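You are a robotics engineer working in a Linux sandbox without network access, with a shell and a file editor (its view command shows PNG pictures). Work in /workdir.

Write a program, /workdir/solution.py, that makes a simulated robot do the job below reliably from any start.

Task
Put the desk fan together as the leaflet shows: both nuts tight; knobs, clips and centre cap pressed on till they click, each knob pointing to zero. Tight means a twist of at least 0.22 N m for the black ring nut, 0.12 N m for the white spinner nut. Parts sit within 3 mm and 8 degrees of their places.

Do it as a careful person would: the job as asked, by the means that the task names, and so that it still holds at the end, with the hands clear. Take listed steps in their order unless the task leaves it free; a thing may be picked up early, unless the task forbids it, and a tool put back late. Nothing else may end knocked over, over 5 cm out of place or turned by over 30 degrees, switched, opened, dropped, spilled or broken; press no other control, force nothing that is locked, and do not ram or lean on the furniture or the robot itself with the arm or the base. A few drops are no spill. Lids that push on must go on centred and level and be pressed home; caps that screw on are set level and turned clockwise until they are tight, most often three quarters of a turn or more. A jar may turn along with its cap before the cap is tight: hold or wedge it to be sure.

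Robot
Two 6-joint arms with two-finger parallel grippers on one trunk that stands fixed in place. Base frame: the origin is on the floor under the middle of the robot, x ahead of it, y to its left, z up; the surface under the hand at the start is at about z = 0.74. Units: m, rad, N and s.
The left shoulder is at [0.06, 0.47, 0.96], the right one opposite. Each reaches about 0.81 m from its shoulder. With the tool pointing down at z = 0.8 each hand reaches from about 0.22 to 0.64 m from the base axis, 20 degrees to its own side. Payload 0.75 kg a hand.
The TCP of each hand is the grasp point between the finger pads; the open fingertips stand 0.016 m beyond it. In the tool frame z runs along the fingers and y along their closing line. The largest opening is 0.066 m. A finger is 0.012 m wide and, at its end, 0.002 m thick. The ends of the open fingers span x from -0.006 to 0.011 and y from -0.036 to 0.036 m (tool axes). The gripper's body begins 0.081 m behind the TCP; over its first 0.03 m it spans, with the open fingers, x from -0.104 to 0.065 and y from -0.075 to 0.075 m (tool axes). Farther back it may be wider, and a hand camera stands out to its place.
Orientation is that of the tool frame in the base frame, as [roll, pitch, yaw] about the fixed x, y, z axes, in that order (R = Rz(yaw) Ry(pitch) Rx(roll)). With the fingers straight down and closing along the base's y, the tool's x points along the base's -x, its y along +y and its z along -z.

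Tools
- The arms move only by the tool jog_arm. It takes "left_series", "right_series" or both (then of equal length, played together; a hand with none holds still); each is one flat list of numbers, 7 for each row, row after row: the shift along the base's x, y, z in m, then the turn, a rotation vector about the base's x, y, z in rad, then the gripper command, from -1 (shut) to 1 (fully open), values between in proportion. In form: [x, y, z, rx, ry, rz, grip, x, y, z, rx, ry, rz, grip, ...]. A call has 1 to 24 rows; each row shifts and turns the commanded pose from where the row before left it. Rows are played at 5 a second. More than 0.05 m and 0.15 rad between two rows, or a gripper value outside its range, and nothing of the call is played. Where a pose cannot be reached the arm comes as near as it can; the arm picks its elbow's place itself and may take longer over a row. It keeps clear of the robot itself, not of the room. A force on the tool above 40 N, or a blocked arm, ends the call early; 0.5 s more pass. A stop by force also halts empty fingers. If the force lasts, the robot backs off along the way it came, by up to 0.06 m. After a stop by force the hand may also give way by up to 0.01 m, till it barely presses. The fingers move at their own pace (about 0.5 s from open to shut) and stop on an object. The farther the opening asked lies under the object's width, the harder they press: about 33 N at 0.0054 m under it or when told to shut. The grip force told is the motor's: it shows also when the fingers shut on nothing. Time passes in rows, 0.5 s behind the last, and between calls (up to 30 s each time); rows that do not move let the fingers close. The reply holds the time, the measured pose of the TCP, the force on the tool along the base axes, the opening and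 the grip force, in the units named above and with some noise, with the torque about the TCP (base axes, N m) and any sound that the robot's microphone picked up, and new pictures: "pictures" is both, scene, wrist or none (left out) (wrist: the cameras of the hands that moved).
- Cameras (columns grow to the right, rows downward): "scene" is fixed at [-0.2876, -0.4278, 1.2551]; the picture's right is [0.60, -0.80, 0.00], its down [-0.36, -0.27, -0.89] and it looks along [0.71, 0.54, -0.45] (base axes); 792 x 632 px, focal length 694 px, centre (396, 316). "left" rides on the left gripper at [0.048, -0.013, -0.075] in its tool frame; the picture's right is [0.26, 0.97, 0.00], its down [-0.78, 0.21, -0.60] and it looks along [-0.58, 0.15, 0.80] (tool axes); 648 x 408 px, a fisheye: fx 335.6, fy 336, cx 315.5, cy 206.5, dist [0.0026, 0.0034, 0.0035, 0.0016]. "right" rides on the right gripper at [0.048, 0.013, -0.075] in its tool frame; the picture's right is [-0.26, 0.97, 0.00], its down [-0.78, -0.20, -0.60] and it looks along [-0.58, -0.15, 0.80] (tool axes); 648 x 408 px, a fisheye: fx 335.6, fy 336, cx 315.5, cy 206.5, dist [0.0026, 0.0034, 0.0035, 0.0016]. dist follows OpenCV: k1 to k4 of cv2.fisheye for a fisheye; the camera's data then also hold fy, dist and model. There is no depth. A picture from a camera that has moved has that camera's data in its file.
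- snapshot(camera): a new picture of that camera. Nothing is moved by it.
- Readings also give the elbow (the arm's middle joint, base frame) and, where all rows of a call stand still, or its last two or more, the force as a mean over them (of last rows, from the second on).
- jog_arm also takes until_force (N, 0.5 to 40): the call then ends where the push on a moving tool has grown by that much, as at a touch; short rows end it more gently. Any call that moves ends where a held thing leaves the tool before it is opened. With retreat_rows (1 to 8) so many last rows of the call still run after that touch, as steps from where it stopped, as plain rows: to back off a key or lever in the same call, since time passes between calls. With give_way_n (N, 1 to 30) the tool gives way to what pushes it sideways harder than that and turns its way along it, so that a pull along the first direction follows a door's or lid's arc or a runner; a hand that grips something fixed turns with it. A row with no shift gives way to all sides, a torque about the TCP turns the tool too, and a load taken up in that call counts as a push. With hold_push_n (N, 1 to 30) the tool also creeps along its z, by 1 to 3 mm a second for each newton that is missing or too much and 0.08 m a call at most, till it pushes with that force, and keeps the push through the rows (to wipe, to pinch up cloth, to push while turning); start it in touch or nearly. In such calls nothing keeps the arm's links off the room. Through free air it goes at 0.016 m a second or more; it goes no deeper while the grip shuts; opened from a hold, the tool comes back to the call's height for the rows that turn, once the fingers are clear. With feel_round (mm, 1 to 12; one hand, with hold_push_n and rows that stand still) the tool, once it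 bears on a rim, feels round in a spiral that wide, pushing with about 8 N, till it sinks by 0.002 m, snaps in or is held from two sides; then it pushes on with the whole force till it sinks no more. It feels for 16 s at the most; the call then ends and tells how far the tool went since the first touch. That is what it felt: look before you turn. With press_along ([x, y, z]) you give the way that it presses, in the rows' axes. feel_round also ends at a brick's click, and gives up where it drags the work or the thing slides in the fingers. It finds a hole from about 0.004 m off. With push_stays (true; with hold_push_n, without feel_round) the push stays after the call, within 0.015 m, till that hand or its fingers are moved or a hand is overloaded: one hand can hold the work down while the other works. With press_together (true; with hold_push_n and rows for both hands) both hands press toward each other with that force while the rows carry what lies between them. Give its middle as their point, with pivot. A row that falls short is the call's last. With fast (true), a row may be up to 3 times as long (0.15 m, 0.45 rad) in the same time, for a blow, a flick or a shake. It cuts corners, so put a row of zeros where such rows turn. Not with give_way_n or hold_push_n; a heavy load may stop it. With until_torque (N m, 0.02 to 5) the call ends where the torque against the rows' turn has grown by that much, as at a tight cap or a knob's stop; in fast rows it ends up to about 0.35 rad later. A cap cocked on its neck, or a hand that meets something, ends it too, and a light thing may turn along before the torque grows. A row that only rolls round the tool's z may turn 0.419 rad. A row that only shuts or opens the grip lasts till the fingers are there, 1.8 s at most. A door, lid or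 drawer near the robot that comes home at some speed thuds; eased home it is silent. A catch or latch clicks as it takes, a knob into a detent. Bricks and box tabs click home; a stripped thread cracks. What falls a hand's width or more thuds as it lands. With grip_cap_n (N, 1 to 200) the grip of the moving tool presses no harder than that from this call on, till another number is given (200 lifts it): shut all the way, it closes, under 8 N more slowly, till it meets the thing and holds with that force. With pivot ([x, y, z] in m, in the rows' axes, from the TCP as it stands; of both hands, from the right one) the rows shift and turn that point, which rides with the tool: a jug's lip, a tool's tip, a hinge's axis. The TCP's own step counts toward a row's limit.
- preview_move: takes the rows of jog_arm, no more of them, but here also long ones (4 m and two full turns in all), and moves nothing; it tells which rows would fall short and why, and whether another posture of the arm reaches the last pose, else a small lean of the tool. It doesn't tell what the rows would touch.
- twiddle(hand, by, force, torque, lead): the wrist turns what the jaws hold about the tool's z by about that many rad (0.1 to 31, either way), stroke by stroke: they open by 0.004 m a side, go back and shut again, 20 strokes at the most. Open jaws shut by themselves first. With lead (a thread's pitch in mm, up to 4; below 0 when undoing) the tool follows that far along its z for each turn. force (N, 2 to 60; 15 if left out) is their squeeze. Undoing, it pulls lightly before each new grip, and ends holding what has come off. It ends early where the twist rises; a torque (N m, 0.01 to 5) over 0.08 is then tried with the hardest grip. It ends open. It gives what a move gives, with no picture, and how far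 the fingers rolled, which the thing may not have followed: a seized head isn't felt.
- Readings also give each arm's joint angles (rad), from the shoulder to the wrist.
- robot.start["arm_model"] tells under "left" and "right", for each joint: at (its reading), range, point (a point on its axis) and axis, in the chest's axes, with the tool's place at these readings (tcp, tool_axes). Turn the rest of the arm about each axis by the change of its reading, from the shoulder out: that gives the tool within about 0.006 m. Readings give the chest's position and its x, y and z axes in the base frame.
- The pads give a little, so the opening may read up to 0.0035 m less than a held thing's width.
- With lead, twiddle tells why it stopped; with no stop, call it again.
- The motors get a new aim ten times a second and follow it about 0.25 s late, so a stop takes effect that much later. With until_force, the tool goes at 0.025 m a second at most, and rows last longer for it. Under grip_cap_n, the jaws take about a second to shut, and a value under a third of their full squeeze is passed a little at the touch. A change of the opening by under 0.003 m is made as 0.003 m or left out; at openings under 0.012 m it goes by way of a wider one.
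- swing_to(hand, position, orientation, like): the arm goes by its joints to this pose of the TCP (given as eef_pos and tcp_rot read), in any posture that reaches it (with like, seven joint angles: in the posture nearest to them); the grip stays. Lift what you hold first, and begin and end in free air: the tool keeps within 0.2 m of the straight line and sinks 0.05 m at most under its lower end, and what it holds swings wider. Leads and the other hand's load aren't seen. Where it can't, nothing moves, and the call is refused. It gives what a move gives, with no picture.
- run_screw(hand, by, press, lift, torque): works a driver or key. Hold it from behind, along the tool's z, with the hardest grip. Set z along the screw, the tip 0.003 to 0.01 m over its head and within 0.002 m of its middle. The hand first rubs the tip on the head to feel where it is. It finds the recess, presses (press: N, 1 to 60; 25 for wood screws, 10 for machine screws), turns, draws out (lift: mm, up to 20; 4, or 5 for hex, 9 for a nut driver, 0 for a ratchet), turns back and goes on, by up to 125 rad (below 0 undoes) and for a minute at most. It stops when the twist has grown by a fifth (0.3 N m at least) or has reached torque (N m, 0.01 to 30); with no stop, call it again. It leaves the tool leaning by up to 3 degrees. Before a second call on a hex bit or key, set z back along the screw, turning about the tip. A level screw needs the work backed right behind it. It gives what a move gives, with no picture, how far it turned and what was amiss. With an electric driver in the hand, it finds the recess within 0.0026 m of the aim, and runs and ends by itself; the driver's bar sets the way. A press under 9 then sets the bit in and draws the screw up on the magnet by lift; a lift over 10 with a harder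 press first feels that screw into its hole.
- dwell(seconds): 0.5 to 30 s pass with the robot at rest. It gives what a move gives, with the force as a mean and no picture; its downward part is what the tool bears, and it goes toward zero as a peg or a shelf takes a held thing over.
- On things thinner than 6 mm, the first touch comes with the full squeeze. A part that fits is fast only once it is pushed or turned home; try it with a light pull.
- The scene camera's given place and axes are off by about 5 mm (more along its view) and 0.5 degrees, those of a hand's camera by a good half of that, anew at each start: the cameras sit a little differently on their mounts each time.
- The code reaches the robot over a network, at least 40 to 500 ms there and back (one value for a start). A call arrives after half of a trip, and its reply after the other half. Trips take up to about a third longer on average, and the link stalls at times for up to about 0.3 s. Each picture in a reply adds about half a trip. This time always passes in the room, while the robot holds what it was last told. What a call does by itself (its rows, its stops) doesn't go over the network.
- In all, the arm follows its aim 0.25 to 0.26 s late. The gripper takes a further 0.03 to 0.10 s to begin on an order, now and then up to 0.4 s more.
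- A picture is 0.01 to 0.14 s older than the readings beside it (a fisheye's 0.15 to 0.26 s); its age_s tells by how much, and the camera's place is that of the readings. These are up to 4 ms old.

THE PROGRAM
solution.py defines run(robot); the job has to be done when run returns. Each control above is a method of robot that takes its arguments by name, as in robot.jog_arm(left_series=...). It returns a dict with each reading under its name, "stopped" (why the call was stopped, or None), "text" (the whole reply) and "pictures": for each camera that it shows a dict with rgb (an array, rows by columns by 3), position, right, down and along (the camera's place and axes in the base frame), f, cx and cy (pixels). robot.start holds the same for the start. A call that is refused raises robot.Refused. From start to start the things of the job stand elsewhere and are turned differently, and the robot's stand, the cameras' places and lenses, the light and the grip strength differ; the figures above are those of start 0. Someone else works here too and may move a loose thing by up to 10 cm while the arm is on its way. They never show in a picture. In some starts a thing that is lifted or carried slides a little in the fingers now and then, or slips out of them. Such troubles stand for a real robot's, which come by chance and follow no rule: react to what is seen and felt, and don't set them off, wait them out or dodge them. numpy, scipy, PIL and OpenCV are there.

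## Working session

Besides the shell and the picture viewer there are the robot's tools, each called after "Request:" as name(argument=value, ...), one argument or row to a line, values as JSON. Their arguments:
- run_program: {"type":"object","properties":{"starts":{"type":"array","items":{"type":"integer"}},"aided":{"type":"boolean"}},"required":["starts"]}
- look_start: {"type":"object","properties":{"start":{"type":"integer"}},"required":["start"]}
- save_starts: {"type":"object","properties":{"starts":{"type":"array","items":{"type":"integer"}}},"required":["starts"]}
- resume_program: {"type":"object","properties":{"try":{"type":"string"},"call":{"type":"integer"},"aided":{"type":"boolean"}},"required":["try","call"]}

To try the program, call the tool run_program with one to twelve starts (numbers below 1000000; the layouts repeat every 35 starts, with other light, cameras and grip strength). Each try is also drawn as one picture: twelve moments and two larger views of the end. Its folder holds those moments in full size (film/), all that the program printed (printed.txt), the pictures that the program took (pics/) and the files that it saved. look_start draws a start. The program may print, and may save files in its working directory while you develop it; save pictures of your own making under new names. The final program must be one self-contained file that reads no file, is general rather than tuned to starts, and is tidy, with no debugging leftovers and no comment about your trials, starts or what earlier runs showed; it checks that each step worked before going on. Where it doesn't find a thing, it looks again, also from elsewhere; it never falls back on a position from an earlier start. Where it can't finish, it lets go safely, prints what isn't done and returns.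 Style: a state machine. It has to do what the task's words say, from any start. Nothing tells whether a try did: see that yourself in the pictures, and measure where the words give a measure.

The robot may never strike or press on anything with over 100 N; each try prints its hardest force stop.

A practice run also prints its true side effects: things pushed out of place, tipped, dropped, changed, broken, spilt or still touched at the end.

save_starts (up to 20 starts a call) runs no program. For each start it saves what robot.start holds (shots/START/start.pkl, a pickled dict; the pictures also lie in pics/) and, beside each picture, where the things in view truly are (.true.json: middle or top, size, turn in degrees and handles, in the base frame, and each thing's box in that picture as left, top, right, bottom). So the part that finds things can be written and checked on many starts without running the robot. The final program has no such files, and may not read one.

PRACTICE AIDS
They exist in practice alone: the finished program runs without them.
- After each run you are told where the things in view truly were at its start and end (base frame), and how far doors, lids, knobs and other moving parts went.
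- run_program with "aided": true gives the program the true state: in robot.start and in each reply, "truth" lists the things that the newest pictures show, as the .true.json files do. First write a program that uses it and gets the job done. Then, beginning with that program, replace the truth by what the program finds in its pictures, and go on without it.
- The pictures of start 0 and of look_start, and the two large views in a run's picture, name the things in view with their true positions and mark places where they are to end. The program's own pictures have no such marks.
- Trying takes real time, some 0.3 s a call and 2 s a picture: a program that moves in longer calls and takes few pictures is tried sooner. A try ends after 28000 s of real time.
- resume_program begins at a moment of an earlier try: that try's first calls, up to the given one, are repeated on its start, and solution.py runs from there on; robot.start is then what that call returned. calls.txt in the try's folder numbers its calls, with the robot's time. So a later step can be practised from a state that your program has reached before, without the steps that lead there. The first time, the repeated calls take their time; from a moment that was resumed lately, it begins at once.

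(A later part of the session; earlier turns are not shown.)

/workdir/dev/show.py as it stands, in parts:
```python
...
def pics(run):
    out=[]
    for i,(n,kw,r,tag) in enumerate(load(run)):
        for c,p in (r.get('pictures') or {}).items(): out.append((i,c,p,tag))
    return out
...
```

```bash
cd /workdir && cat src/a_geometry.py src/b_shapes.py src/c_view.py
```

```text
import math

import cv2
import numpy as np
from scipy.spatial.transform import Rotation

cv2.setNumThreads(1)

# ----------------------------------------------------------------------------------------------
# Rigid motions.  A pose is a 4 x 4 matrix; lengths are in metres, angles in radians.
# ----------------------------------------------------------------------------------------------

MM = 1e-3
DEG = math.pi / 180
UP = np.array([0.0, 0.0, 1.0])
norm = np.linalg.norm


def unit(v):
    return np.asarray(v, float) / max(norm(v), 1e-12)


def wrap(angle, period=2 * math.pi):
    return (angle + period / 2) % period - period / 2


def heading(v):
    return math.atan2(v[1], v[0])


def along(angle):
    return np.array([math.cos(angle), math.sin(angle), 0.0])


def turn(rotvec):
    return cv2.Rodrigues(np.array(rotvec, float))[0]


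def turn_of(rotation):
    return Rotation.from_matrix(rotation).as_rotvec()


def rot_y(angle):
    c, s = math.cos(angle), math.sin(angle)
    return np.array([[c, 0, s], [0, 1, 0], [-s, 0, c]])


def rot_z(angle):
    c, s = math.cos(angle), math.sin(angle)
    return np.array([[c, -s, 0], [s, c, 0], [0, 0, 1]])


def turn_between(a, b):
    """The shortest turn that takes direction a to direction b."""
    axis = np.cross(a, b)
    return turn(unit(axis) * math.atan2(norm(axis), np.dot(a, b)))


def angle_between(a, b):
    return math.atan2(norm(np.cross(a, b)), np.dot(a, b))


def pose(position=(0, 0, 0), rotation=None):
    result = np.eye(4)
    result[:3, 3] = position
    if rotation is not None:
        result[:3, :3] = rotation
    return result


def inverse(p):
    return pose(-p[:3, :3].T @ p[:3, 3], p[:3, :3].T)


def apply(p, points):
    return np.asarray(points, float) @ p[:3, :3].T + p[:3, 3]


def nudged(p, step):
    """The pose shifted by step[:3] and turned about its own origin by step[3:]."""
    return pose(p[:3, 3] + step[:3], turn(step[3:]) @ p[:3, :3])


def difference(p, q):
    """The step that nudges q to p."""
    return np.r_[p[:3, 3] - q[:3, 3], turn_of(p[:3, :3] @ q[:3, :3].T)]


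def yaw_of(p):
    return math.atan2(p[1, 0] - p[0, 1], p[0, 0] + p[1, 1])
from a_geometry import *  # BUILD-DROP

# ----------------------------------------------------------------------------------------------
# Shapes: a body is a list of solids, each a rounded rectangle drawn out along its own z.
# ----------------------------------------------------------------------------------------------

# What lies on the inner side of an edge.  ANY marks a crease, where either side may be lighter.
ANY, LIGHT, DARK, TEAL, WARM = range(5)


def rounded_outline(a, b, radius, count):
    """Points and outward normals, evenly spread round a rounded rectangle of half sides a, b."""
    core = np.array([a - radius, b - radius])
    arc = radius * math.pi / 2
    lengths = np.array([2 * core[1], arc, 2 * core[0], arc] * 2)
    ends = np.r_[0, np.cumsum(lengths)]
    way = (np.arange(count) + 0.5) / count * ends[-1]
    angle = np.interp(way, ends, np.repeat(np.arange(5), 2)[:9] * math.pi / 2)
    corners = core * [[1, -1], [1, 1], [1, 1], [-1, 1], [-1, 1], [-1, -1], [-1, -1], [1, -1], [1, -1]]
    normals = np.c_[np.cos(angle), np.sin(angle)]
    centres = np.c_[np.interp(way, ends, corners[:, 0]), np.interp(way, ends, corners[:, 1])]
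    return centres + radius * normals, normals


def lifted(flat, z):
    return np.c_[flat, np.full(len(flat), z)]


class Solid:
    """Sizes are given in millimetres.  `shows` names the edges that can be seen in a picture:
    t top outline, c its near part (a crease), b bottom outline, s sides, h top of the hole.
    One that is not solid is a painted mark."""

    def __init__(self, outline, z, look=LIGHT, shows="tcbs", at=None, hole=None, pitch=2.5,
                 solid=True):
        self.outline = np.resize(np.array(outline, float), 3) * MM
        self.hole = None if hole is None else np.resize(np.array(hole, float), 3) * MM
        self.z = np.array(z, float) * MM
        self.look, self.shows, self.solid = look, shows, solid
        self.at = np.eye(4) if at is None else at
        self.to_local = inverse(self.at)
        a, b, radius = self.outline
        count = 4 * max(3, round((4 * (a + b) - 1.72 * radius) / (4 * pitch * MM)))
        self.rim = rounded_outline(a, b, radius, count)
        self.bore = None if hole is None else rounded_outline(*self.hole, count)
        steps = max(2, round((z[1] - z[0]) / pitch))
        self.heights = np.interp((np.arange(steps) + 0.5) / steps, [0, 1], self.z)

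    def edges(self, eye):
        """Points, tangents, outward directions, looks and visibility of the edges seen from eye."""
        eye = apply(self.to_local, eye)
        flat, normal = self.rim
        near = np.einsum("ij,ij->i", eye[:2] - flat, normal) > 0
        tangent = lifted(normal[:, ::-1] * [-1, 1], 0)
        rows = []
        for z, sense, name in ((self.z[1], 1, "t"), (self.z[0], -1, "b")):
            if name in self.shows:
                face_seen = (eye[2] - z) * sense > 0
                crease = near & face_seen & self.solid
                seen = (near & self.solid | face_seen) & (~crease | ("c" in self.shows))
                rows.append((lifted(flat, z), tangent, lifted(normal, sense),
                             np.where(crease, ANY, self.look), seen))
        if "s" in self.shows:
            for side in (1, -1):
                foot, outward = self.contour(eye, side)
                count = len(self.heights)
                rows.append((np.c_[np.tile(foot, (count, 1)), self.heights], np.tile(UP, (count, 1)),
                             np.tile(np.r_[outward, 0], (count, 1)), np.full(count, self.look),
                             np.ones(count, bool)))
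        if "h" in self.shows:
            flat, normal = self.bore
            far = np.einsum("ij,ij->i", eye[:2] - flat, normal) < 0
            rows.append((lifted(flat, self.z[1]), lifted(normal[:, ::-1] * [-1, 1], 0), lifted(-normal, 1),
                         np.full(len(flat), ANY), (~far | ("c" in self.shows)) & (eye[2] > self.z[1])))
        points, tangents, outward, looks, seen = (np.concatenate(column) for column in zip(*rows))
        rotation = self.at[:3, :3].T
        return apply(self.at, points), tangents @ rotation, outward @ rotation, looks, seen

    def contour(self, eye, side):
        """Where a ray from the eye grazes the side wall, and the wall's normal there."""
        radius = self.outline[2]
        corners = (self.outline[:2] - radius) * np.array([[1, 1], [1, -1], [-1, 1], [-1, -1]])
        offset = corners - eye[:2]
        ahead = heading(-eye)
        grazing = (side * wrap(np.arctan2(offset[:, 1], offset[:, 0]) - ahead)
                   + np.arcsin(np.minimum(1, radius / np.maximum(norm(offset, axis=1), 1e-9))))
        best = np.argmax(grazing)
        outward = along(ahead + side * (grazing[best] + math.pi / 2))[:2]
        return corners[best] + radius * outward, outward

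    def hides(self, points, eye, margin):
        """Which points lie behind this solid, grown by the margin, as seen from the eye."""
        points, eye = apply(self.to_local, points), apply(self.to_local, eye)
        ray = eye - points
        rise = np.where(np.abs(ray[:, 2]) < 1e-9, 1e-9, ray[:, 2])
        low, high = (self.z[0] - margin - points[:, 2]) / rise, (self.z[1] + margin - points[:, 2]) / rise
        enter, leave = np.maximum(np.minimum(low, high), 0), np.minimum(np.maximum(low, high), 1)
        first = points[:, :2] + ray[:, :2] * enter[:, None]
        last = points[:, :2] + ray[:, :2] * leave[:, None]
        core, radius = self.outline[:2] - self.outline[2], self.outline[2] + margin
        hit = enter < leave
        across = ray[:, 1::-1] * [1, -1]
        for axis in (across, -across, first - np.clip(first, -core, core), last - np.clip(last, -core, core)):
            nearest = np.minimum((first * axis).sum(1), (last * axis).sum(1))
            hit &= nearest <= np.abs(axis) @ core + max(radius, 1e-5) * norm(axis, axis=1)
        if self.hole is not None:
            core, radius = self.hole[:2] - self.hole[2], max(self.hole[2] - margin, 1e-5)
            hit &= np.maximum(norm(first - np.clip(first, -core, core), axis=1),
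                              norm(last - np.clip(last, -core, core), axis=1)) > radius
        return hit


class Body:
    def __init__(self, solids):
        self.solids = list(solids)

    def __add__(self, other):
        return Body(self.solids + other.solids)

    def all_edges(self, eye):
        rows = [solid.edges(eye) for solid in self.solids if solid.shows]
        return [np.concatenate(column) for column in zip(*rows)]

    def hides(self, points, eye, margin):
        hidden = np.zeros(len(points), bool)
        for solid in self.solids:
            if solid.solid:
                hidden |= solid.hides(points, eye, margin)
        return hidden

    def edges(self, eye):
        """The edges in sight from the eye: points, tangents, outward directions and looks."""
        *columns, seen = self.all_edges(eye)
        seen[seen] = ~self.hides(columns[0][seen], eye, -0.2 * MM)
        return [column[seen] for column in columns]


def placed(x=0.0, y=0.0, z=0.0, rotation=None):
    return pose(np.array([x, y, z], float) * MM, rotation)


def round_about(degrees):
    return pose(rotation=rot_z(degrees * DEG))
from b_shapes import *  # BUILD-DROP

# ----------------------------------------------------------------------------------------------
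# Pictures, and the fitting of bodies to their edges.
# ----------------------------------------------------------------------------------------------


class View:
    """One picture with its lens.  Points are given in the camera's frame (right, down, along)."""

    def __init__(self, picture):
        self.rgb = np.asarray(picture["rgb"], np.uint8)
        self.height, self.width = self.rgb.shape[:2]
        axes = np.c_[picture["right"], picture["down"], picture["along"]]
        self.pose = pose(picture["position"], Rotation.from_matrix(axes).as_matrix())
        self.fisheye = picture.get("model") == "fisheye"
        self.focal = np.array([picture["f"], picture.get("fy", picture["f"])], float)
        self.centre = np.array([picture["cx"], picture["cy"]], float) - (0 if self.fisheye else 0.5)
        self.bend = np.r_[np.asarray(picture.get("dist", np.zeros(4)), float)[3::-1], 1]
        self.smooth = cv2.GaussianBlur(self.rgb.astype(np.float32), (0, 0), 0.7)
        self.free = np.ones((self.height, self.width), bool)

    def project(self, points):
        points = np.asarray(points, float)
        if not self.fisheye:
            return points[..., :2] / np.maximum(points[..., 2:], 1e-6) * self.focal + self.centre
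        aside = np.hypot(points[..., :1], points[..., 1:2]) + 1e-12
        angle = np.arctan2(aside, points[..., 2:])
        return points[..., :2] * (angle * np.polyval(self.bend, angle ** 2) / aside) * self.focal + self.centre

    def rays(self, pixels):
        flat = (np.asarray(pixels, float) - self.centre) / self.focal
        bent = np.hypot(flat[..., :1], flat[..., 1:]) + 1e-12
        angle = bent if self.fisheye else np.arctan(bent)
        for _ in range(5 if self.fisheye else 0):
            angle = bent / np.polyval(self.bend, angle ** 2)
        return np.concatenate([flat / bent * np.sin(angle), np.cos(angle)], axis=-1)

    def sees(self, pixels, border=3):
        """Which pixels lie in the picture and are not covered by the hand."""
        column, row = np.round(np.nan_to_num(pixels)).astype(int).T
        inside = (column >= border) & (column < self.width - border) & (row >= border) & (row < self.height - border)
        return inside & self.free[np.clip(row, 0, self.height - 1), np.clip(column, 0, self.width - 1)]

    def colours(self, pixels):
        pixels = np.asarray(pixels, np.float32)
        grid = pixels.reshape(-1, 1, 2) if pixels.ndim < 3 else pixels.reshape(len(pixels), -1, 2)
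        found = cv2.remap(self.smooth, grid, None, cv2.INTER_LINEAR, borderMode=cv2.BORDER_REPLICATE)
        return found.reshape(pixels.shape[:-1] + (3,))


# For each look, the mix of log colours that falls where an edge is crossed from the inside.
FALLING = np.array([[0, 0, 0], [0.2, 0.3, 0.5], [-0.4, -0.4, -0.2], [-1, 0.5, 0.5], [1, 0, -1]], np.float32)


def edge_strength(inner, outer, looks):
    """How strongly the colours on the two sides speak of an edge with that look."""
    mean = (inner + outer).sum(-1) / 6
    strength = norm(inner - outer, axis=-1) / np.sqrt(mean + 12)
    fall = np.einsum("n...c,nc->n...", np.log((inner + 12) / (outer + 12)), FALLING[looks])
    plain = (looks == ANY).reshape((-1,) + (1,) * (fall.ndim - 1))
    return np.where(plain | (fall > 0), strength, 0)


class Outline:
    """The edges of a body as they should lie in a picture.  `blockers` are (body, pose) pairs."""

    def __init__(self, view, body, where, blockers=()):
        points, tangents, outward, looks = body.edges(inverse(where)[:3, 3])
        points = apply(where, points)
        seen = view.sees(view.project(points))
        for other, other_where in blockers:
            back = inverse(other_where)
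            seen[seen] = ~other.hides(apply(back, points[seen]), back[:3, 3], 1.0 * MM)
        self.points, self.looks = points[seen], looks[seen]
        self.pixels = view.project(self.points)
        self.slopes = np.stack([view.project(self.points + 1e-5 * axis) - self.pixels for axis in np.eye(3)], 2) / 1e-5
        tangents, outward = (np.einsum("nij,nj->ni", self.slopes, v[seen] @ where[:3, :3].T) for v in (tangents, outward))
        normals = tangents[:, ::-1] * [1, -1] / np.maximum(norm(tangents, axis=1), 1e-9)[:, None]
        self.normals = normals * np.where((normals * outward).sum(1) < 0, -1, 1)[:, None]

    def __len__(self):
        return len(self.points)

    def profiles(self, view, reach, step=0.5):
        """Offsets along the normals, in pixels, and the edge strength at each."""
        span = round(1 / step)
        offsets = np.arange(-round(reach / step) - span, round(reach / step) + span + 1) * step
        colours = view.colours(self.pixels[:, None] + offsets[:, None] * self.normals[:, None])
        return offsets[span:-span], edge_strength(colours[:, :-2 * span], colours[:, 2 * span:], self.looks)

    def match(self, view, spread):
        """For each point, how far off the likeliest edge lies along its normal, and how sure that is."""
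        offsets, strength = self.profiles(view, 2.5 * spread + 1)
        before, middle, after = strength[:, :-2], strength[:, 1:-1], strength[:, 2:]
        sure = np.where((middle > before) & (middle >= after), middle ** 2 / (middle ** 2 + 1.5), 0)
        best = np.argmax(sure * np.exp(-0.5 * (offsets[1:-1] / (1.5 * spread)) ** 2), axis=1)
        pick = np.arange(len(self)), best
        curve = np.minimum(before[pick] - 2 * middle[pick] + after[pick], -1e-6)
        shift = np.clip(0.5 * (before[pick] - after[pick]) / curve, -1, 1)
        return offsets[1:-1][best] + shift * (offsets[1] - offsets[0]), sure[pick]

    def jacobian(self, origin):
        """How the points move along their normals for a step of the body in the camera's frame."""
        by_shift = np.einsum("ni,nij->nj", self.normals, self.slopes)
        return np.c_[by_shift, np.cross(self.points - origin, by_shift)]


class Fit:
    """A pose in the camera's frame, its covariance, and the share of the edges that bear it out."""

    def __init__(self, where, covariance=None, support=0.0, count=0):
        self.where, self.covariance, self.support, self.count = where, covariance, support, count


def spread_of(shift, twist, axes=None):
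    """Covariance of a pose from standard deviations along the given axes."""
    frame = np.kron(np.eye(2), np.eye(3) if axes is None else axes)
    return frame @ np.diag(np.r_[np.resize(shift, 3), np.resize(twist, 3)] ** 2) @ frame.T


def fit_edges(view, body, where, expected, covariance, blockers=(), spreads=(4, 3, 2, 1.5, 1, 0.8, 0.8)):
    """Draw the body's pose onto the picture's edges, held by what is expected of it."""
    prior = np.linalg.inv(covariance)
    fit = Fit(where, covariance)
    for spread in spreads:
        outline = Outline(view, body, where, blockers)
        if len(outline) < 8:
            return Fit(where, covariance)
        offsets, sure = outline.match(view, spread)
        jacobian = outline.jacobian(where[:3, 3])
        wanted = difference(expected, where)
        step = np.zeros(6)
        for _ in range(4):
            misses = offsets - jacobian @ step
            weights = sure / (1 + (misses / spread) ** 2) ** 2 / max(spread, 1.0) ** 2
            information = jacobian.T @ (jacobian * weights[:, None]) + prior
            step = np.linalg.solve(information, jacobian.T @ (weights * offsets) + prior @ wanted)
        where = nudged(where, step)
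        support = float(np.mean(sure * np.exp(-0.5 * (offsets - jacobian @ step) ** 2)))
        fit = Fit(where, np.linalg.inv(information), support, len(outline))
    return fit


def slide(view, body, where, reach, blockers=()):
    """Search the picture round a pose for the best match of the body's outline, by turning the
    camera.  Returns the score and the pose."""
    outline = Outline(view, body, where, blockers)
    if len(outline) < 8:
        return 0.0, where
    chosen = np.unique(np.linspace(0, len(outline) - 1, 160).astype(int))
    stride = max(1.5, reach / 12)
    line = np.arange(-math.ceil(reach / stride), math.ceil(reach / stride) + 1) * stride
    shifts = np.stack(np.meshgrid(line, line), -1).reshape(-1, 2)
    pixels = outline.pixels[chosen, None] + shifts
    across = outline.normals[chosen, None] * (0.6 + 0.6 * stride)
    strength = edge_strength(view.colours(pixels - across), view.colours(pixels + across), outline.looks[chosen])
    scores = (strength ** 2 / (strength ** 2 + 6)).mean(0)
    best = np.argmax(scores)
    middle = outline.pixels.mean(0)
    swing = turn_between(view.rays(middle), view.rays(middle + shifts[best]))
    return float(scores[best]), pose(rotation=swing) @ where
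```

```bash
cd /workdir && cat dev/base.py dev/kin.py dev/show.py dev/zoom.py dev/cam.py dev/geo.py dev/g_stand.py dev/lay.py; cat solution.py
```

```text
import numpy as np, pickle, time, os, cv2
from scipy.spatial.transform import Rotation as Rot
def Rx(a): return Rot.from_euler('x',a).as_matrix()
def Ry(a): return Rot.from_euler('y',a).as_matrix()
def Rz(a): return Rot.from_euler('z',a).as_matrix()
DOWN=np.diag([-1.,1,-1])
SIDE={'left':1,'right':-1}
def shoulder(h): return np.array([0.06,0.47*SIDE[h],0.96])
def rot(r,h): return Rot.from_euler('xyz',r[h+'_tcp_rot']).as_matrix()
def pos(r,h): return np.array(r[h+'_eef_pos'])
def eul(R): return [float(a) for a in Rot.from_matrix(R).as_euler('xyz')]
def reach(h,p,R): return np.linalg.norm(p-R[:,2]*0.2-shoulder(h))
def campos(h): return np.array([0.048,-0.013*SIDE[h],-0.075])
class Rec:
    """records every call"""
    def __init__(s,robot):
        s.robot=robot; s.start=robot.start; s.Refused=robot.Refused; s.n=0; s.t0=time.time()
        s.f=open('rec.pkl','wb'); s.tag=''
        pickle.dump(('start',{},robot.start,''),s.f)
    def __getattr__(s,name):
        def call(**kw):
            t=time.time()
            r=getattr(s.robot,name)(**kw)
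            s.n+=1; r['_real']=time.time()-t
            pickle.dump((name,kw,r,s.tag),s.f); s.f.flush()
            return r
        return call
def load(run):
    out=[]
    with open(os.path.join(run,'rec.pkl'),'rb') as f:
        while True:
            try: out.append(pickle.load(f))
            except EOFError: return out
def view_pose(h,target,dist,az,tilt,look=(-0.45,0.0,0.89)):
    R=Rz(az)@Ry(-tilt)@DOWN
    l=np.array(look,float); l[1]=0.14*SIDE[h]; l/=np.linalg.norm(l)
    return np.array(target)-R@(l*dist+campos(h)),R
def rotvec(R): return Rot.from_matrix(R).as_rotvec()
def expm(v): return Rot.from_rotvec(v).as_matrix()
def extra(r):
    skip=('time_s','left_','right_','chest','stops so','left joints','right joints')
    return ' | '.join(l for l in r['text'].split('\n') if not l.startswith(skip))
class A:
    last=None
    def __init__(s,robot,h):
        s.robot=robot; s.h=h; s.g=1.0
        A.last=robot.start
    @property
    def p(s): return pos(A.last,s.h)
    @property
    def R(s): return rot(A.last,s.h)
    @property
    def F(s): return np.array(A.last[s.h+'_contact_force'])
    @property
    def gap(s): return A.last[s.h+'_finger_gap']
    def say(s,t=''):
        r=A.last;h=s.h
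        print(f"[{s.robot.n}] {t} t={r['time_s']} p={r[h+'_eef_pos']} rot={np.round(rotvec(s.R@DOWN),3)} F={r[h+'_contact_force']} M={r[h+'_torque']} gap={r[h+'_finger_gap']} gf={r[h+'_gripper_force']} {extra(r)}")
    def jog(s,d=(0,0,0),w=(0,0,0),n=None,g=None,still=0,step=0.03,**kw):
        d=np.array(d,float); w=np.array(w,float)
        if g is not None: s.g=g
        if n is None: n=int(max(1,np.ceil(np.linalg.norm(d)/step),np.ceil(np.linalg.norm(w)/0.14)))
        while n>0:
            k=min(n,24-still); 
            rows=[*map(float,d/n),*map(float,w/n),s.g]*k+([0,0,0,0,0,0,s.g]*still if k==n else [])
            d=d-d/n*k; w=w-w/n*k; n-=k
            A.last=s.robot.jog_arm(**{s.h+'_series':rows},**kw)
            if A.last['stopped']: break
        return A.last
    def to(s,p,R=None,tol=0.001,it=3,**kw):
        R=s.R if R is None else R
        for i in range(it):
            d=np.array(p)-s.p; w=rotvec(R@s.R.T)
            if np.linalg.norm(d)<tol and np.linalg.norm(w)<0.015: break
            s.jog(d,w,**kw)
            if A.last['stopped']: break
        return A.last
    def swing(s,p,R,**kw):
        A.last=s.robot.swing_to(hand=s.h,position=[float(x) for x in p],orientation=eul(R),**kw); return A.last
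    def snap(s,cam=None):
        r=s.robot.snapshot(camera=cam or s.h); return r
    def call(s,name,**kw):
        A.last=getattr(s.robot,name)(**kw); return A.last
def gv(gap): return float(np.clip(gap/0.066*2-1,-1,1))
def truth(r,name): return [t for t in r.get('truth',[]) if t['name']==name]
from base import *
L1,OFF,L2,L3=0.3,0.05955,0.3,0.2
def fk(h,q,frames=False):
    """q: waist, shoulder, elbow, roll, pitch, twist in a common sign convention"""
    R0=Rz(q[0]); o=shoulder(h)
    R1=R0@Ry(q[1]); e=o+R1@np.array([OFF,0,L1])
    R2=R1@Ry(q[2]); w=e+R2[:,2]*L2
    R3=R2@Rz(q[3]); R4=R3@Ry(q[4]); R=R4@Rz(q[5]); p=w+R[:,2]*L3
    if frames:
        ax=np.array([[0,0,1],R0[:,1],R0[:,1],R2[:,2],R3[:,1],R[:,2]]); pt=np.array([o,o,e,w,w,w])
        return p,R,np.vstack([np.cross(ax,p-pt).T,ax.T])
    return p,R
def ik(h,p,R):
    w=p-R[:,2]*L3-shoulder(h); q0=np.arctan2(w[1],w[0]); r=np.hypot(w[0],w[1]); d=np.linalg.norm(w)
    a=np.hypot(L1,OFF); b0=np.arctan2(OFF,L1)
    bend=np.arccos(np.clip((d*d-a*a-L2*L2)/(2*a*L2),-1,1))
    q1=np.arctan2(r,w[2])-np.arctan2(L2*np.sin(bend),a+L2*np.cos(bend))-b0; q2=bend+b0
    M=(Rz(q0)@Ry(q1+q2)).T@R
    q4=np.arccos(np.clip(M[2,2],-1,1)); q3=np.arctan2(M[1,2],M[0,2]); q5=np.arctan2(M[2,1],-M[2,0])
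    return np.array([q0,q1,q2,q3,q4,q5])
def qread(r,h):
    q=np.array(r[h+'_joint angles'])[[0,1,3,4,5,6]]
    return q*([-1,1,1,-1,1,-1] if h=='left' else 1)
import sys; sys.path.insert(0,'/workdir/dev')
from base import *
def pics(run):
    out=[]
    for i,(n,kw,r,tag) in enumerate(load(run)):
        for c,p in (r.get('pictures') or {}).items(): out.append((i,c,p,tag))
    return out
def grid(ims,cols,fn,scale=1.0):
    h=max(i.shape[0] for i in ims); w=max(i.shape[1] for i in ims)
    ims=[np.pad(i,((0,h-i.shape[0]),(0,w-i.shape[1]),(0,0))) for i in ims]
    while len(ims)%cols: ims.append(ims[0]*0)
    g=np.vstack([np.hstack(ims[k:k+cols]) for k in range(0,len(ims),cols)])
    if scale!=1: g=cv2.resize(g,None,fx=scale,fy=scale,interpolation=cv2.INTER_CUBIC if scale>1 else cv2.INTER_AREA)
    cv2.imwrite(fn,g)
def lab(p,t,flip=False):
    im=p['rgb'][:,:,::-1]
    if flip: im=im[::-1,::-1]
    im=im.copy(); cv2.putText(im,t,(4,14),0,0.5,(0,255,255),1); return im
if __name__=='__main__':
    run=sys.argv[1]; sel=[int(a) for a in sys.argv[4:]]
    P=pics(run)
    grid([lab(p,f'{i} {t}',c!='scene') for i,c,p,t in P if i in sel],int(sys.argv[2]),'view/a.jpg',float(sys.argv[3]))
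import sys; sys.path.insert(0,'/workdir/dev')
from show import *
def zoom(p,x0,y0,w,h,s,flip=True,gamma=1.0):
    im=p['rgb'][:,:,::-1]
    if flip: im=im[::-1,::-1]
    im=im[y0:y0+h,x0:x0+w]
    if gamma!=1: im=(255*(im/255.)**gamma).astype(np.uint8)
    im=cv2.resize(im,None,fx=s,fy=s,interpolation=cv2.INTER_CUBIC)
    for x in range((x0+19)//20*20,x0+w,20):
        X=int((x-x0+.5)*s); cv2.line(im,(X,0),(X,6),(0,255,255)); cv2.putText(im,str(x),(X-10,17),0,0.35,(0,255,255))
    for y in range((y0+19)//20*20,y0+h,20):
        Y=int((y-y0+.5)*s); cv2.line(im,(0,Y),(6,Y),(0,255,255)); cv2.putText(im,str(y),(7,Y+4),0,0.35,(0,255,255))
    return im
import sys; sys.path.insert(0,'/workdir/dev'); sys.path.insert(0,'/workdir/src')
from show import *
from a_geometry import *
np.set_printoptions(precision=4,suppress=True,linewidth=200)
def campose(p): return pose(p['position'],Rot.from_matrix(np.c_[p['right'],p['down'],p['along']]).as_matrix())
def proj(p,P):
    P=np.atleast_2d(P)
    if p.get('model')!='fisheye': return P[:,:2]/P[:,2:]*p['f']+[p['cx']-.5,p['cy']-.5]
    r=np.hypot(P[:,0],P[:,1])+1e-12; t=np.arctan2(r,P[:,2]); k=p['dist']; t2=t*t
    d=t*(1+t2*(k[0]+t2*(k[1]+t2*(k[2]+t2*k[3]))))
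    return P[:,:2]*(d/r)[:,None]*[p['f'],p['fy']]+[p['cx'],p['cy']]
def rays(p,uv):
    uv=np.atleast_2d(uv).astype(float)
    m=(uv-[p['cx'],p['cy']])/[p['f'],p['fy']]; d=np.hypot(*m.T)+1e-12; t=d.copy(); k=p['dist']
    for i in range(8): t2=t*t; t=d/(1+t2*(k[0]+t2*(k[1]+t2*(k[2]+t2*k[3]))))
    return np.c_[m/d[:,None]*np.sin(t)[:,None],np.cos(t)]
import sys; sys.path.insert(0,'/workdir/dev'); sys.path.insert(0,'/workdir/src')
from show import *
from c_view import *
from scipy.optimize import least_squares
np.set_printoptions(precision=3,suppress=True,linewidth=200)
LC=[(0,255,255),(0,0,255),(0,255,0),(255,0,255),(255,128,0)]
def draw(view,items,s=3,crop=True,flip=True,size=None,gamma=1.0,text=''):
    im=view.rgb[:,:,::-1]
    if gamma!=1: im=(255*(im/255.)**gamma).astype(np.uint8)
    outs=[Outline(view,*it) for it in items]
    x0,y0,x1,y1=0,0,view.width,view.height
    if crop and sum(map(len,outs)):
        px=np.vstack([o.pixels for o in outs]); x0,y0=np.maximum(px.min(0)-14,0).astype(int); x1,y1=np.minimum(px.max(0)+14,[view.width,view.height]).astype(int)
    if size: s=size/max(x1-x0,y1-y0)
    im=cv2.resize(im[y0:y1,x0:x1],None,fx=s,fy=s,interpolation=cv2.INTER_CUBIC)
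    for o in outs:
        for p,n,l in zip(o.pixels,o.normals,o.looks):
            c=(p-[x0,y0]+.5)*s-.5; t=np.array([n[1],-n[0]])*1.2
            cv2.line(im,tuple(((c-t)*8).astype(int).tolist()),tuple(((c+t)*8).astype(int).tolist()),LC[l],1,cv2.LINE_AA,3)
    im=np.ascontiguousarray(im[::-1,::-1] if flip and view.fisheye else im)
    if text: cv2.putText(im,text,(3,12),0,.45,(0,0,0),3); cv2.putText(im,text,(3,12),0,.45,(255,255,255),1)
    return im
def darkmask(view):
    d=(view.smooth.max(2)<70).astype(np.uint8); n,l,st,_=cv2.connectedComponentsWithStats(d)
    m=np.isin(l,[k for k in range(1,n) if st[k,4]>6000])
    view.free=~cv2.dilate(m.astype(np.uint8),np.ones((7,7))).astype(bool)
def calibrate(make,par,free,views,poses,spreads=(2,1.5,1,1,0.8),cov=None,exp=None,verbose=True):
    """joint fit of shape parameters and poses"""
    par=dict(par); poses=list(poses)
    for sp in spreads:
        b=make(par); H=np.eye(len(free))*0.3; g=np.zeros(len(free)); tot=[]
        bs=[make({**par,k:par[k]+1e-4}) for k in free]
        for i,v in enumerate(views):
            c=spread_of(0.02,0.2) if cov is None else cov[i]; e=poses[i] if exp is None else exp[i]
            poses[i]=W=fit_edges(v,b,poses[i],e,c,spreads=(sp,sp)).where
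            eye=inverse(W)[:3,3]; pts,_,_,_,seen=b.all_edges(eye)
            seen[seen]=~b.hides(pts[seen],eye,-0.2*MM); seen[seen]=v.sees(v.project(apply(W,pts[seen])))
            o=Outline(v,b,W); assert len(o)==seen.sum()
            off,sure=o.match(v,sp); w=sure/(1+(off/sp)**2)**2; J=o.jacobian(W[:3,3])
            Jp=[]
            for bb in bs:
                p2=bb.all_edges(eye)[0]
                Jp.append(np.einsum('ni,ni->n',J[:,:3],((p2-pts)[seen]/1e-4)@W[:3,:3].T) if len(p2)==len(pts) else np.zeros(len(o)))
            Jp=np.array(Jp).T
            A_=J.T@(J*w[:,None])+np.linalg.inv(c); B=J.T@(Jp*w[:,None]); Ai=np.linalg.inv(A_)
            H+=Jp.T@(Jp*w[:,None])-B.T@Ai@B; g+=Jp.T@(w*off)-B.T@Ai@(J.T@(w*off)+np.linalg.inv(c)@difference(e,W)); tot.append(np.mean(sure*np.exp(-.5*off**2)))
        d=np.linalg.solve(H,g)
        for k,x in zip(free,d): par[k]+=x
    if verbose:
        print('support',np.array(tot)); print(', '.join(f'{k}={par[k]:.2f}({s:.2f})' for k,s in zip(free,np.sqrt(np.diag(np.linalg.inv(H))))))
    return par,poses
from geo import *
import pickle
def make(p):
    S=[Solid((62,72,p['br']),(0,p['bh']),at=placed(0,p['by']),pitch=4,shows='tbs'),
       Solid(p['hr'],(p['h0'],p['h1'])),
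       Solid((p['sq'],p['sq'],.3),(p['h1'],p['sq1']),ANY,'tc'),
       Solid(p['nr'],(p['sq1'],p['n1']),ANY,'tc'),
       Solid(p['sr'],(p['n1'],144),ANY,'ts')]
    for sx in(-1,1):
        S+=[Solid(p['kr'],(p['bh'],p['k1']),ANY,'tc',at=placed(sx*p['kx'],p['ky']),pitch=1.5),
            Solid((3,10,2),(p['bh'],78),shows='',at=placed(sx*31,0)),
            Solid(p['pr'],(p['p0'],p['p1']),TEAL,'ts',at=placed(0,0,p['pz'],rot_y(sx*90*DEG)))]
    for k in range(18):
        S.append(Solid(((p['v1']-p['v0'])/2,p['vw'],.1),(p['hr']-.1,p['hr']),DARK,'t',at=round_about(p['va']+20*k)@placed(0,0,(p['v1']+p['v0'])/2,rot_y(90*DEG)),solid=False,pitch=3))
    return Body(S)
par=dict(br=20,bh=22,by=-24,hr=26,h0=50,h1=89,sq=12,sq1=93,nr=10.5,n1=103.3,sr=3,kr=3,k1=30.5,kx=32,ky=-67,pr=7.5,p0=34,p1=39,pz=68,v0=56,v1=78,vw=1,va=0)
if __name__=='__main__':
    P={i:p for i,c,p,t in pics('runs/005_start16') if c=='left' and 0<i<=40}
    W=pose([0.383,0.113,0.748],rot_z(-83*DEG))@pose([0,0.024,0])
    views=[View(p) for p in P.values()]; poses=[]
    b=make(par)
    for v in views:
        darkmask(v); C=nudged(v.pose,np.r_[0.003,0.002,0.002,-2*DEG,3.1*DEG,0]); w=inverse(C)@W
        t=time.time(); s,w=slide(v,b,w,25); t1=time.time(); f=fit_edges(v,b,w,w,spread_of(0.01,0.05)); print(s,f.support,f.count,t1-t,time.time()-t1); poses.append(f.where)
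    grid([draw(v,[(b,w)],size=640) for v,w in list(zip(views,poses))[1:13:2]],3,'view/a.jpg')
    pickle.dump(poses,open('view/poses.pkl','wb'))
import json,glob,pickle,numpy as np
def things(s):
    d={}
    for c in ['scene','left','right']:
        for t in json.load(open(f'shots/{s}/pics/000_{c}.true.json'))['things']:
            d[(t['name'],tuple(t['centre']))]=t
    return list(d.values())
if __name__=='__main__':
  names={}
  for s in range(35):
    for t in things(s): names.setdefault(t['name'],[]).append((s,t))
  for n,l in names.items():
    print('==',n,len(l))
    if n=='rim clip':
        for s in range(35):
            print(s,[ (t['centre'],t['tilt']) for q,t in l if q==s])
    else:
        for s,t in l: print(s,t['centre'],t['size'],t['yaw'],t['tilt'],t['foot_top_z'])
import sys; sys.path.insert(0,'/workdir/dev')
from base import *
from kin import *
def run(robot):
    robot=Rec(robot)
    arms={h:A(robot,h) for h in SIDE}
    T={t['name']:t for t in robot.start['truth']}
    st=T['desk fan stand']; m=np.array(st['centre'])+Rz(np.radians(st['yaw']))@[0,0.022,0]
    park={h:np.array([0.28,0.42*SIDE[h],1.02]) for h in SIDE}
    for h,a in arms.items(): a.to(park[h],DOWN,it=1)
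    def ok(h,p,R):
        q=ik(h,p,R)
        if reach(h,p,R)>0.595 or abs(q[5])>2.9 or q[4]>2.1 or abs(q[3])>2.5 or q[4]<0.25: return False
        pts=p+np.array([[0,.04,.016],[0,-.04,.016],[0,0,.016],[0,.075,-.08],[0,-.075,-.08],[.065,0,-.075],[-.104,0,-.09],[0,.06,-.03],[0,-.06,-.03]])@R.T
        if pts[:,2].min()<0.80: return False
        return not ((np.hypot(*(pts[:,:2]-m[:2]).T)<0.075)&(pts[:,2]<0.925)).any() and pts[:,0].max()<0.66
    def shot(h,p,R,tag):
        if not ok(h,p,R): return False
        a=arms[h]; robot.tag=tag
        low=p[2]<0.96 or a.p[2]<0.96
        try:
            if a.p[2]<0.96: a.jog((0,0,0.97-a.p[2]),step=0.045)
            a.swing([p[0],p[1],max(p[2],0.96)],R)
        except robot.Refused: 
            return False
        r=a.jog(p-a.p+[0,0,0.005],still=2,pictures='wrist'); 
        if r['stopped']: a.say(tag)
        return True
    rng=np.random.default_rng(1)
    for h,a in arms.items():
        robot.tag='fingers'
        a.to([0.40,0.2*SIDE[h],0.93],DOWN,it=1)
        for g in (1,0.5,0,-0.3,-0.6,-1): a.jog(g=g,n=1,still=3,pictures='wrist')
        a.jog(g=1,n=2)
        n=0
        for k in range(300):
            az=np.arctan2(m[1]-shoulder(h)[1],m[0]-0.06)
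            p,R=view_pose(h,[m[0],m[1],0.81],rng.uniform(0.17,0.3),az+rng.uniform(-1.8,1.8)*(k%2),rng.uniform(-0.2,0.9)*(k%3>0),(-0.3,0,0.95))
            n+=shot(h,p,R,'desk fan stand')
            if n>=9: break
        for name,t in T.items():
            c=np.array(t['centre'])
            if name in('desk fan stand','grey work board','leaflet','purple plug') or c[1]*SIDE[h]<0: continue
            n=0;big=t['size'][0]>0.1
            for k in range(40):
                az=np.arctan2(c[1]-shoulder(h)[1],c[0]-0.06)+rng.uniform(-1.5,1.5)
                p,R=view_pose(h,c,rng.uniform(0.17,0.22) if big else rng.uniform(0.14,0.17),az,rng.uniform(0.4,0.8) if n%2 else 0,(-0.3,0,0.95))
                n+=shot(h,p,R,name)
                if n>=(4 if big else 2): break
        a.jog((0,0,max(0.01,1.0-a.p[2]))); a.swing(park[h],DOWN)
```

View /workdir/start0/pics/000_scene.png

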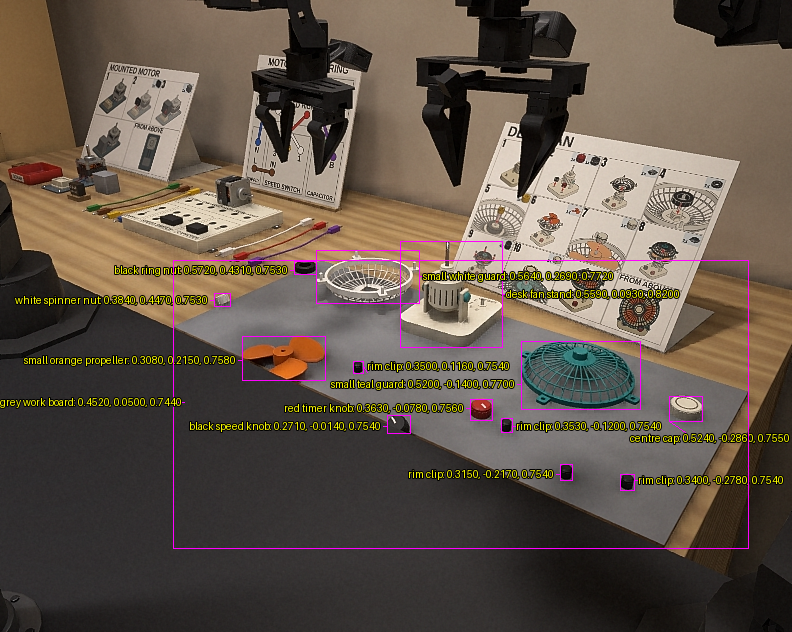

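```bash
cd /workdir && python3 - <<'E'
import sys; sys.path.insert(0,'dev')
from show import *
for s in (7,14,28,24):
    P=pics(f'runs/007_start{s}')
    d={}
    for i,c,p,t in P: d.setdefault((t,c),[]).append(i)
    print(s,d)
E
```

```text
7 {('', 'scene'): [0], ('', 'right'): [0], ('', 'left'): [0], ('fingers', 'left'): [4, 5, 6, 7, 8, 9], ('desk fan stand', 'left'): [13, 15, 17, 19, 22, 25, 28, 30, 33], ('small white guard', 'left'): [36, 39, 43, 46], ('small orange propeller', 'left'): [49, 52, 55, 58], ('black speed knob', 'left'): [61, 64], ('red timer knob', 'left'): [67, 70], ('black ring nut', 'left'): [73, 76], ('white spinner nut', 'left'): [79, 82], ('fingers', 'right'): [86, 87, 88, 89, 90, 91], ('desk fan stand', 'right'): [95, 97, 99, 102, 105, 108, 111, 114, 116], ('small teal guard', 'right'): [119, 122, 125, 128], ('rim clip', 'right'): [131, 134], ('centre cap', 'right'): [137, 140]}
14 {('', 'scene'): [0], ('', 'right'): [0], ('', 'left'): [0], ('fingers', 'left'): [4, 5, 6, 7, 8, 9], ('desk fan stand', 'left'): [13, 15, 17, 19, 22, 25, 28, 31, 34], ('small white guard', 'left'): [37, 40, 43, 46], ('hub spacer', 'left'): [49, 52], ('small orange propeller', 'left'): [55, 58, 61, 64], ('white spinner nut', 'left'): [67, 70], ('fingers', 'right'): [74, 75, 76, 77, 78, 79], ('desk fan stand', 'right'): [83, 85, 87, 90, 92, 94, 97, 99, 101], ('small teal guard', 'right'): [104, 107, 110, 113], ('red timer knob', 'right'): [116, 119], ('centre cap', 'right'): [122, 125]}
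28 {('', 'scene'): [0], ('', 'right'): [0], ('', 'left'): [0], ('fingers', 'left'): [4, 5, 6, 7, 8, 9], ('desk fan stand', 'left'): [13, 15, 17, 19, 22, 24, 27, 30, 32], ('small white guard', 'left'): [35, 38, 41, 44], ('hub spacer', 'left'): [47, 50], ('small orange propeller', 'left'): [53, 56, 59, 62], ('white spinner nut', 'left'): [65, 68], ('fingers', 'right'): [72, 73, 74, 75, 76, 77], ('desk fan stand', 'right'): [81, 83, 85, 88, 90, 93, 95, 98, 101], ('small teal guard', 'right'): [103, 106, 109, 112], ('black speed knob', 'right'): [115, 118], ('red timer knob', 'right'): [121, 124], ('centre cap', 'right'): [127, 130]}
24 {('', 'scene'): [0], ('', 'right'): [0], ('', 'left'): [0], ('fingers', 'left'): [4, 5, 6, 7, 8, 9], ('desk fan stand', 'left'): [13, 15, 17, 20, 22, 25, 28, 31, 33], ('small white guard', 'left'): [36, 39, 42, 45], ('hub spacer', 'left'): [48, 51], ('small orange propeller', 'left'): [54, 57, 60, 63], ('black ring nut', 'left'): [66, 69], ('white spinner nut', 'left'): [72, 75], ('fingers', 'right'): [79, 80, 81, 82, 83, 84], ('desk fan stand', 'right'): [88, 90, 93, 96, 99, 102, 105, 108, 111], ('small teal guard', 'right'): [113, 116, 119, 122], ('red timer knob', 'right'): [125, 128], ('rim clip', 'right'): [131, 134], ('centre cap', 'right'): [137, 140]}
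```

```bash
cd /workdir && python3 dev/show.py runs/007_start24 2 1.3 36 39 42 45 && cp view/a.jpg view/b.jpg && python3 dev/show.py runs/007_start24 2 1.3 113 116 119 122
```

```text
(no output)
```

View /workdir/view/b.jpg

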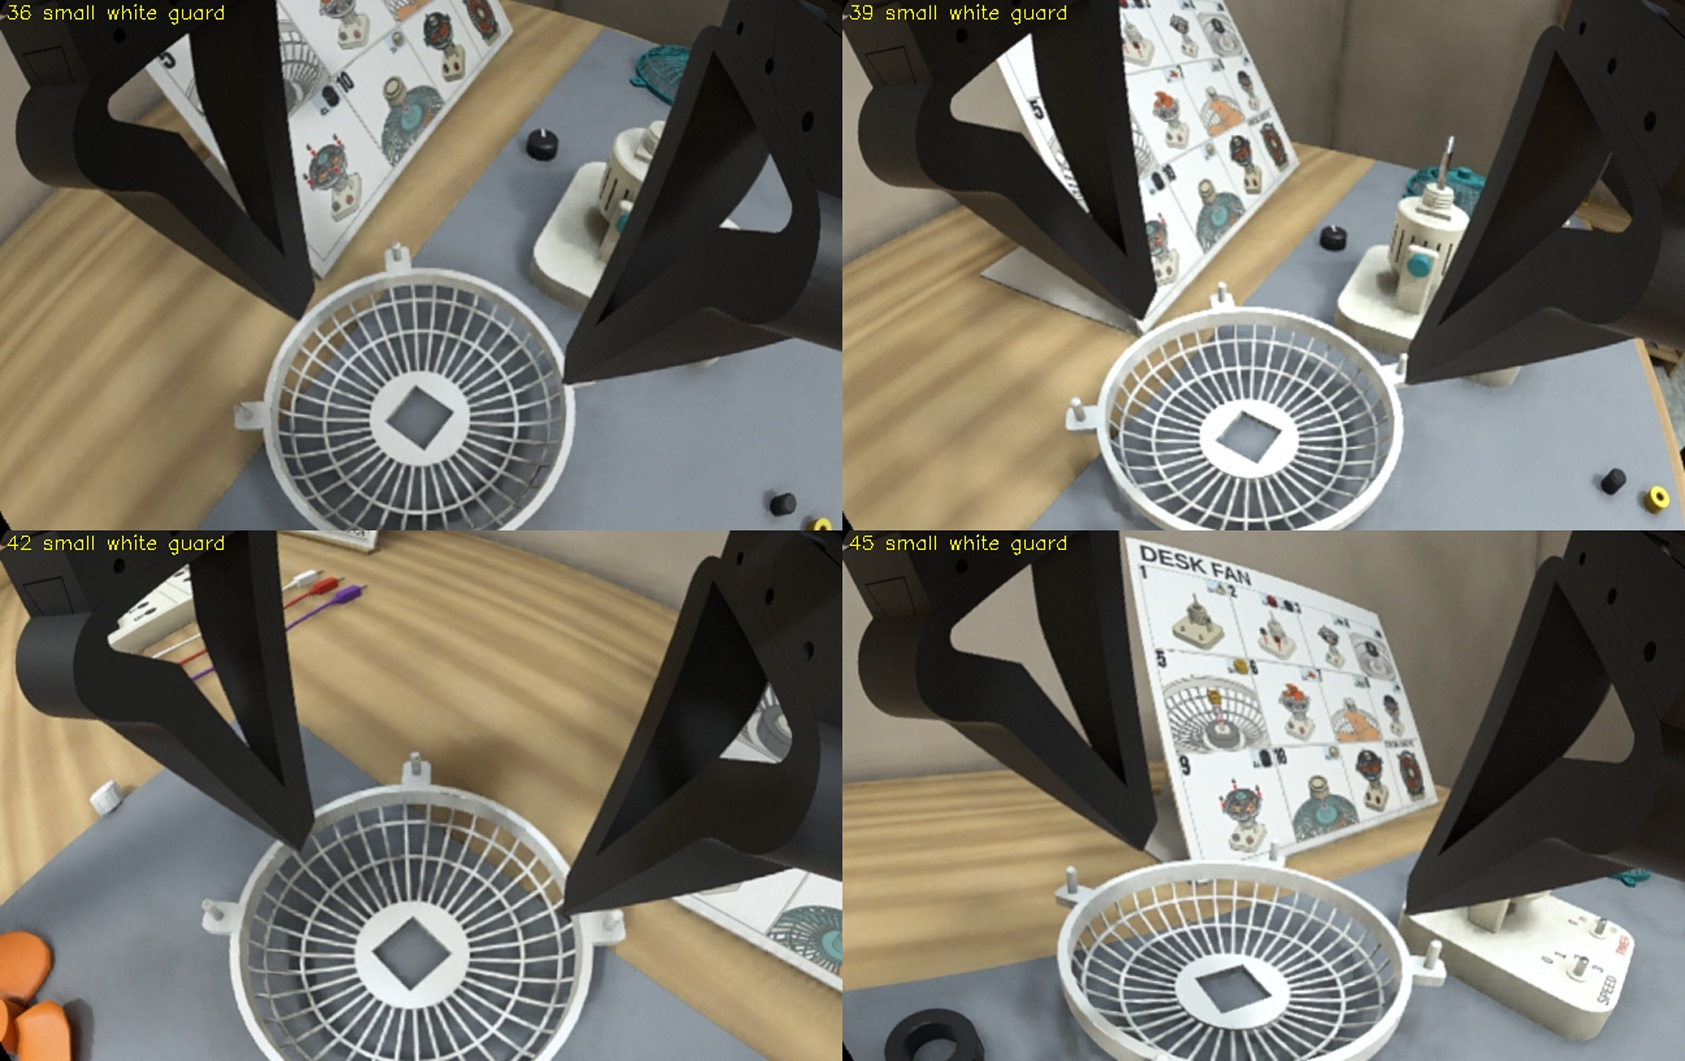

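View /workdir/view/a.jpg

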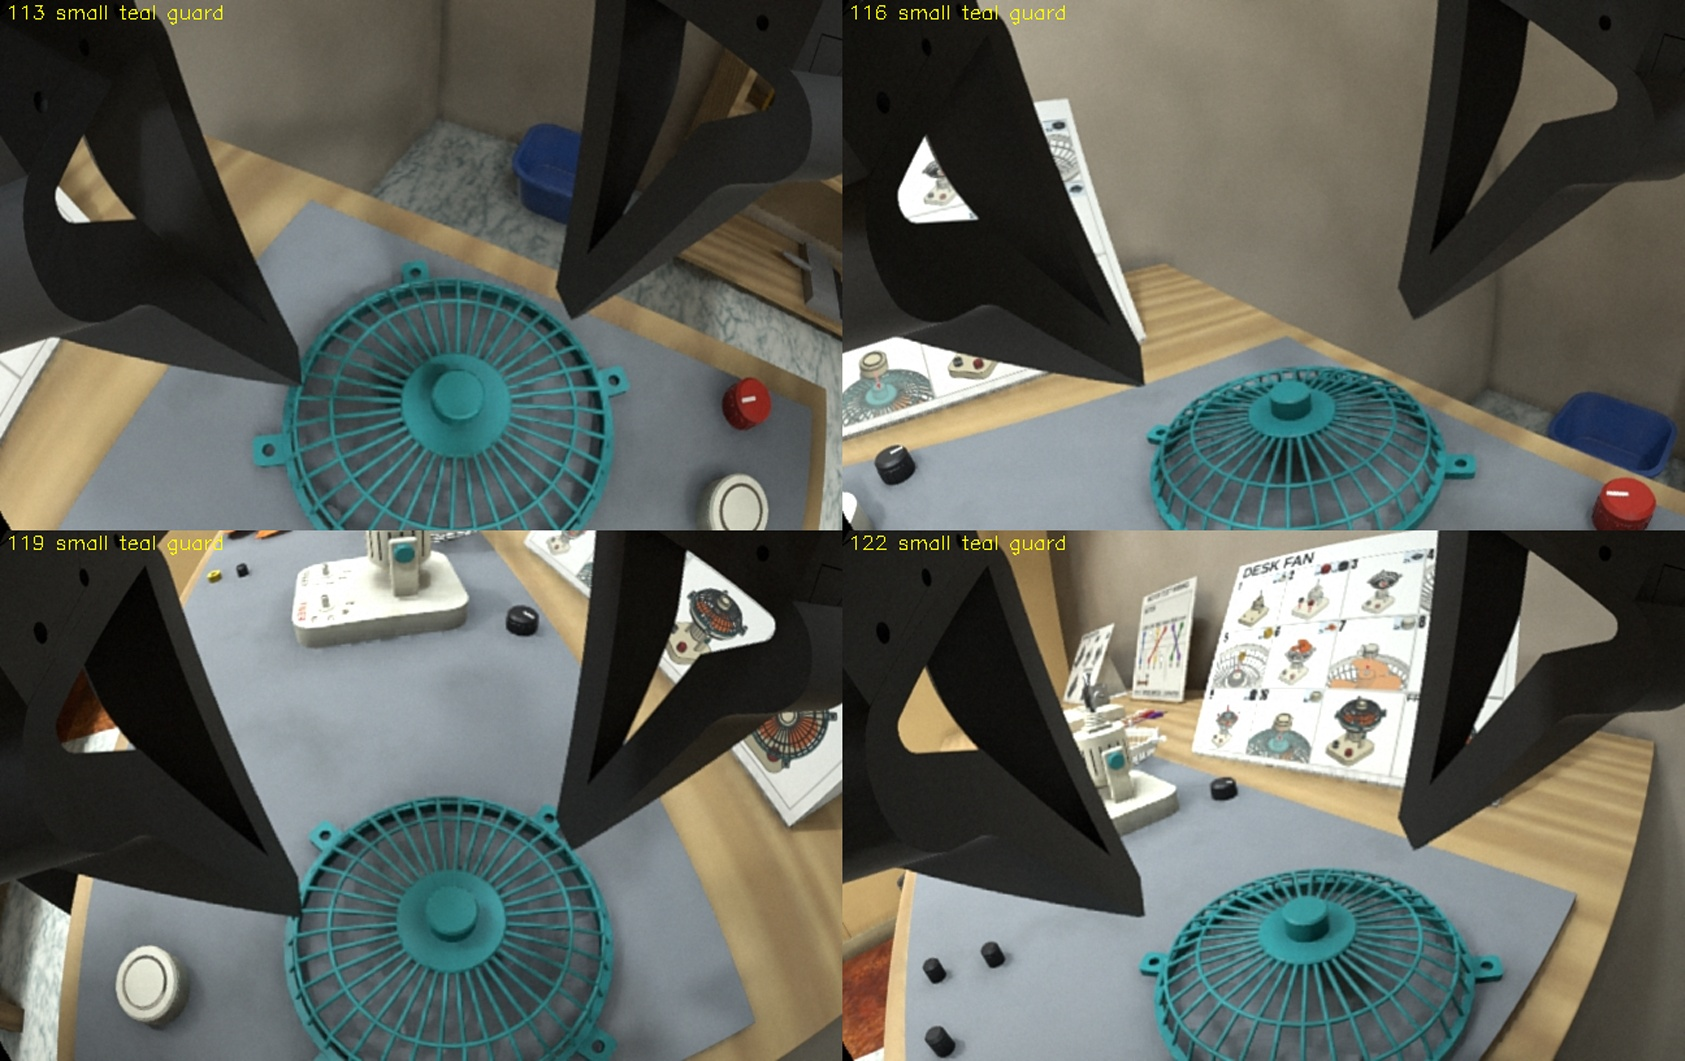

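```bash
cd /workdir && python3 dev/show.py runs/007_start24 3 1.0 48 51 54 57 66 69 72 75 125 128 131 137
```

```text
(no output)
```

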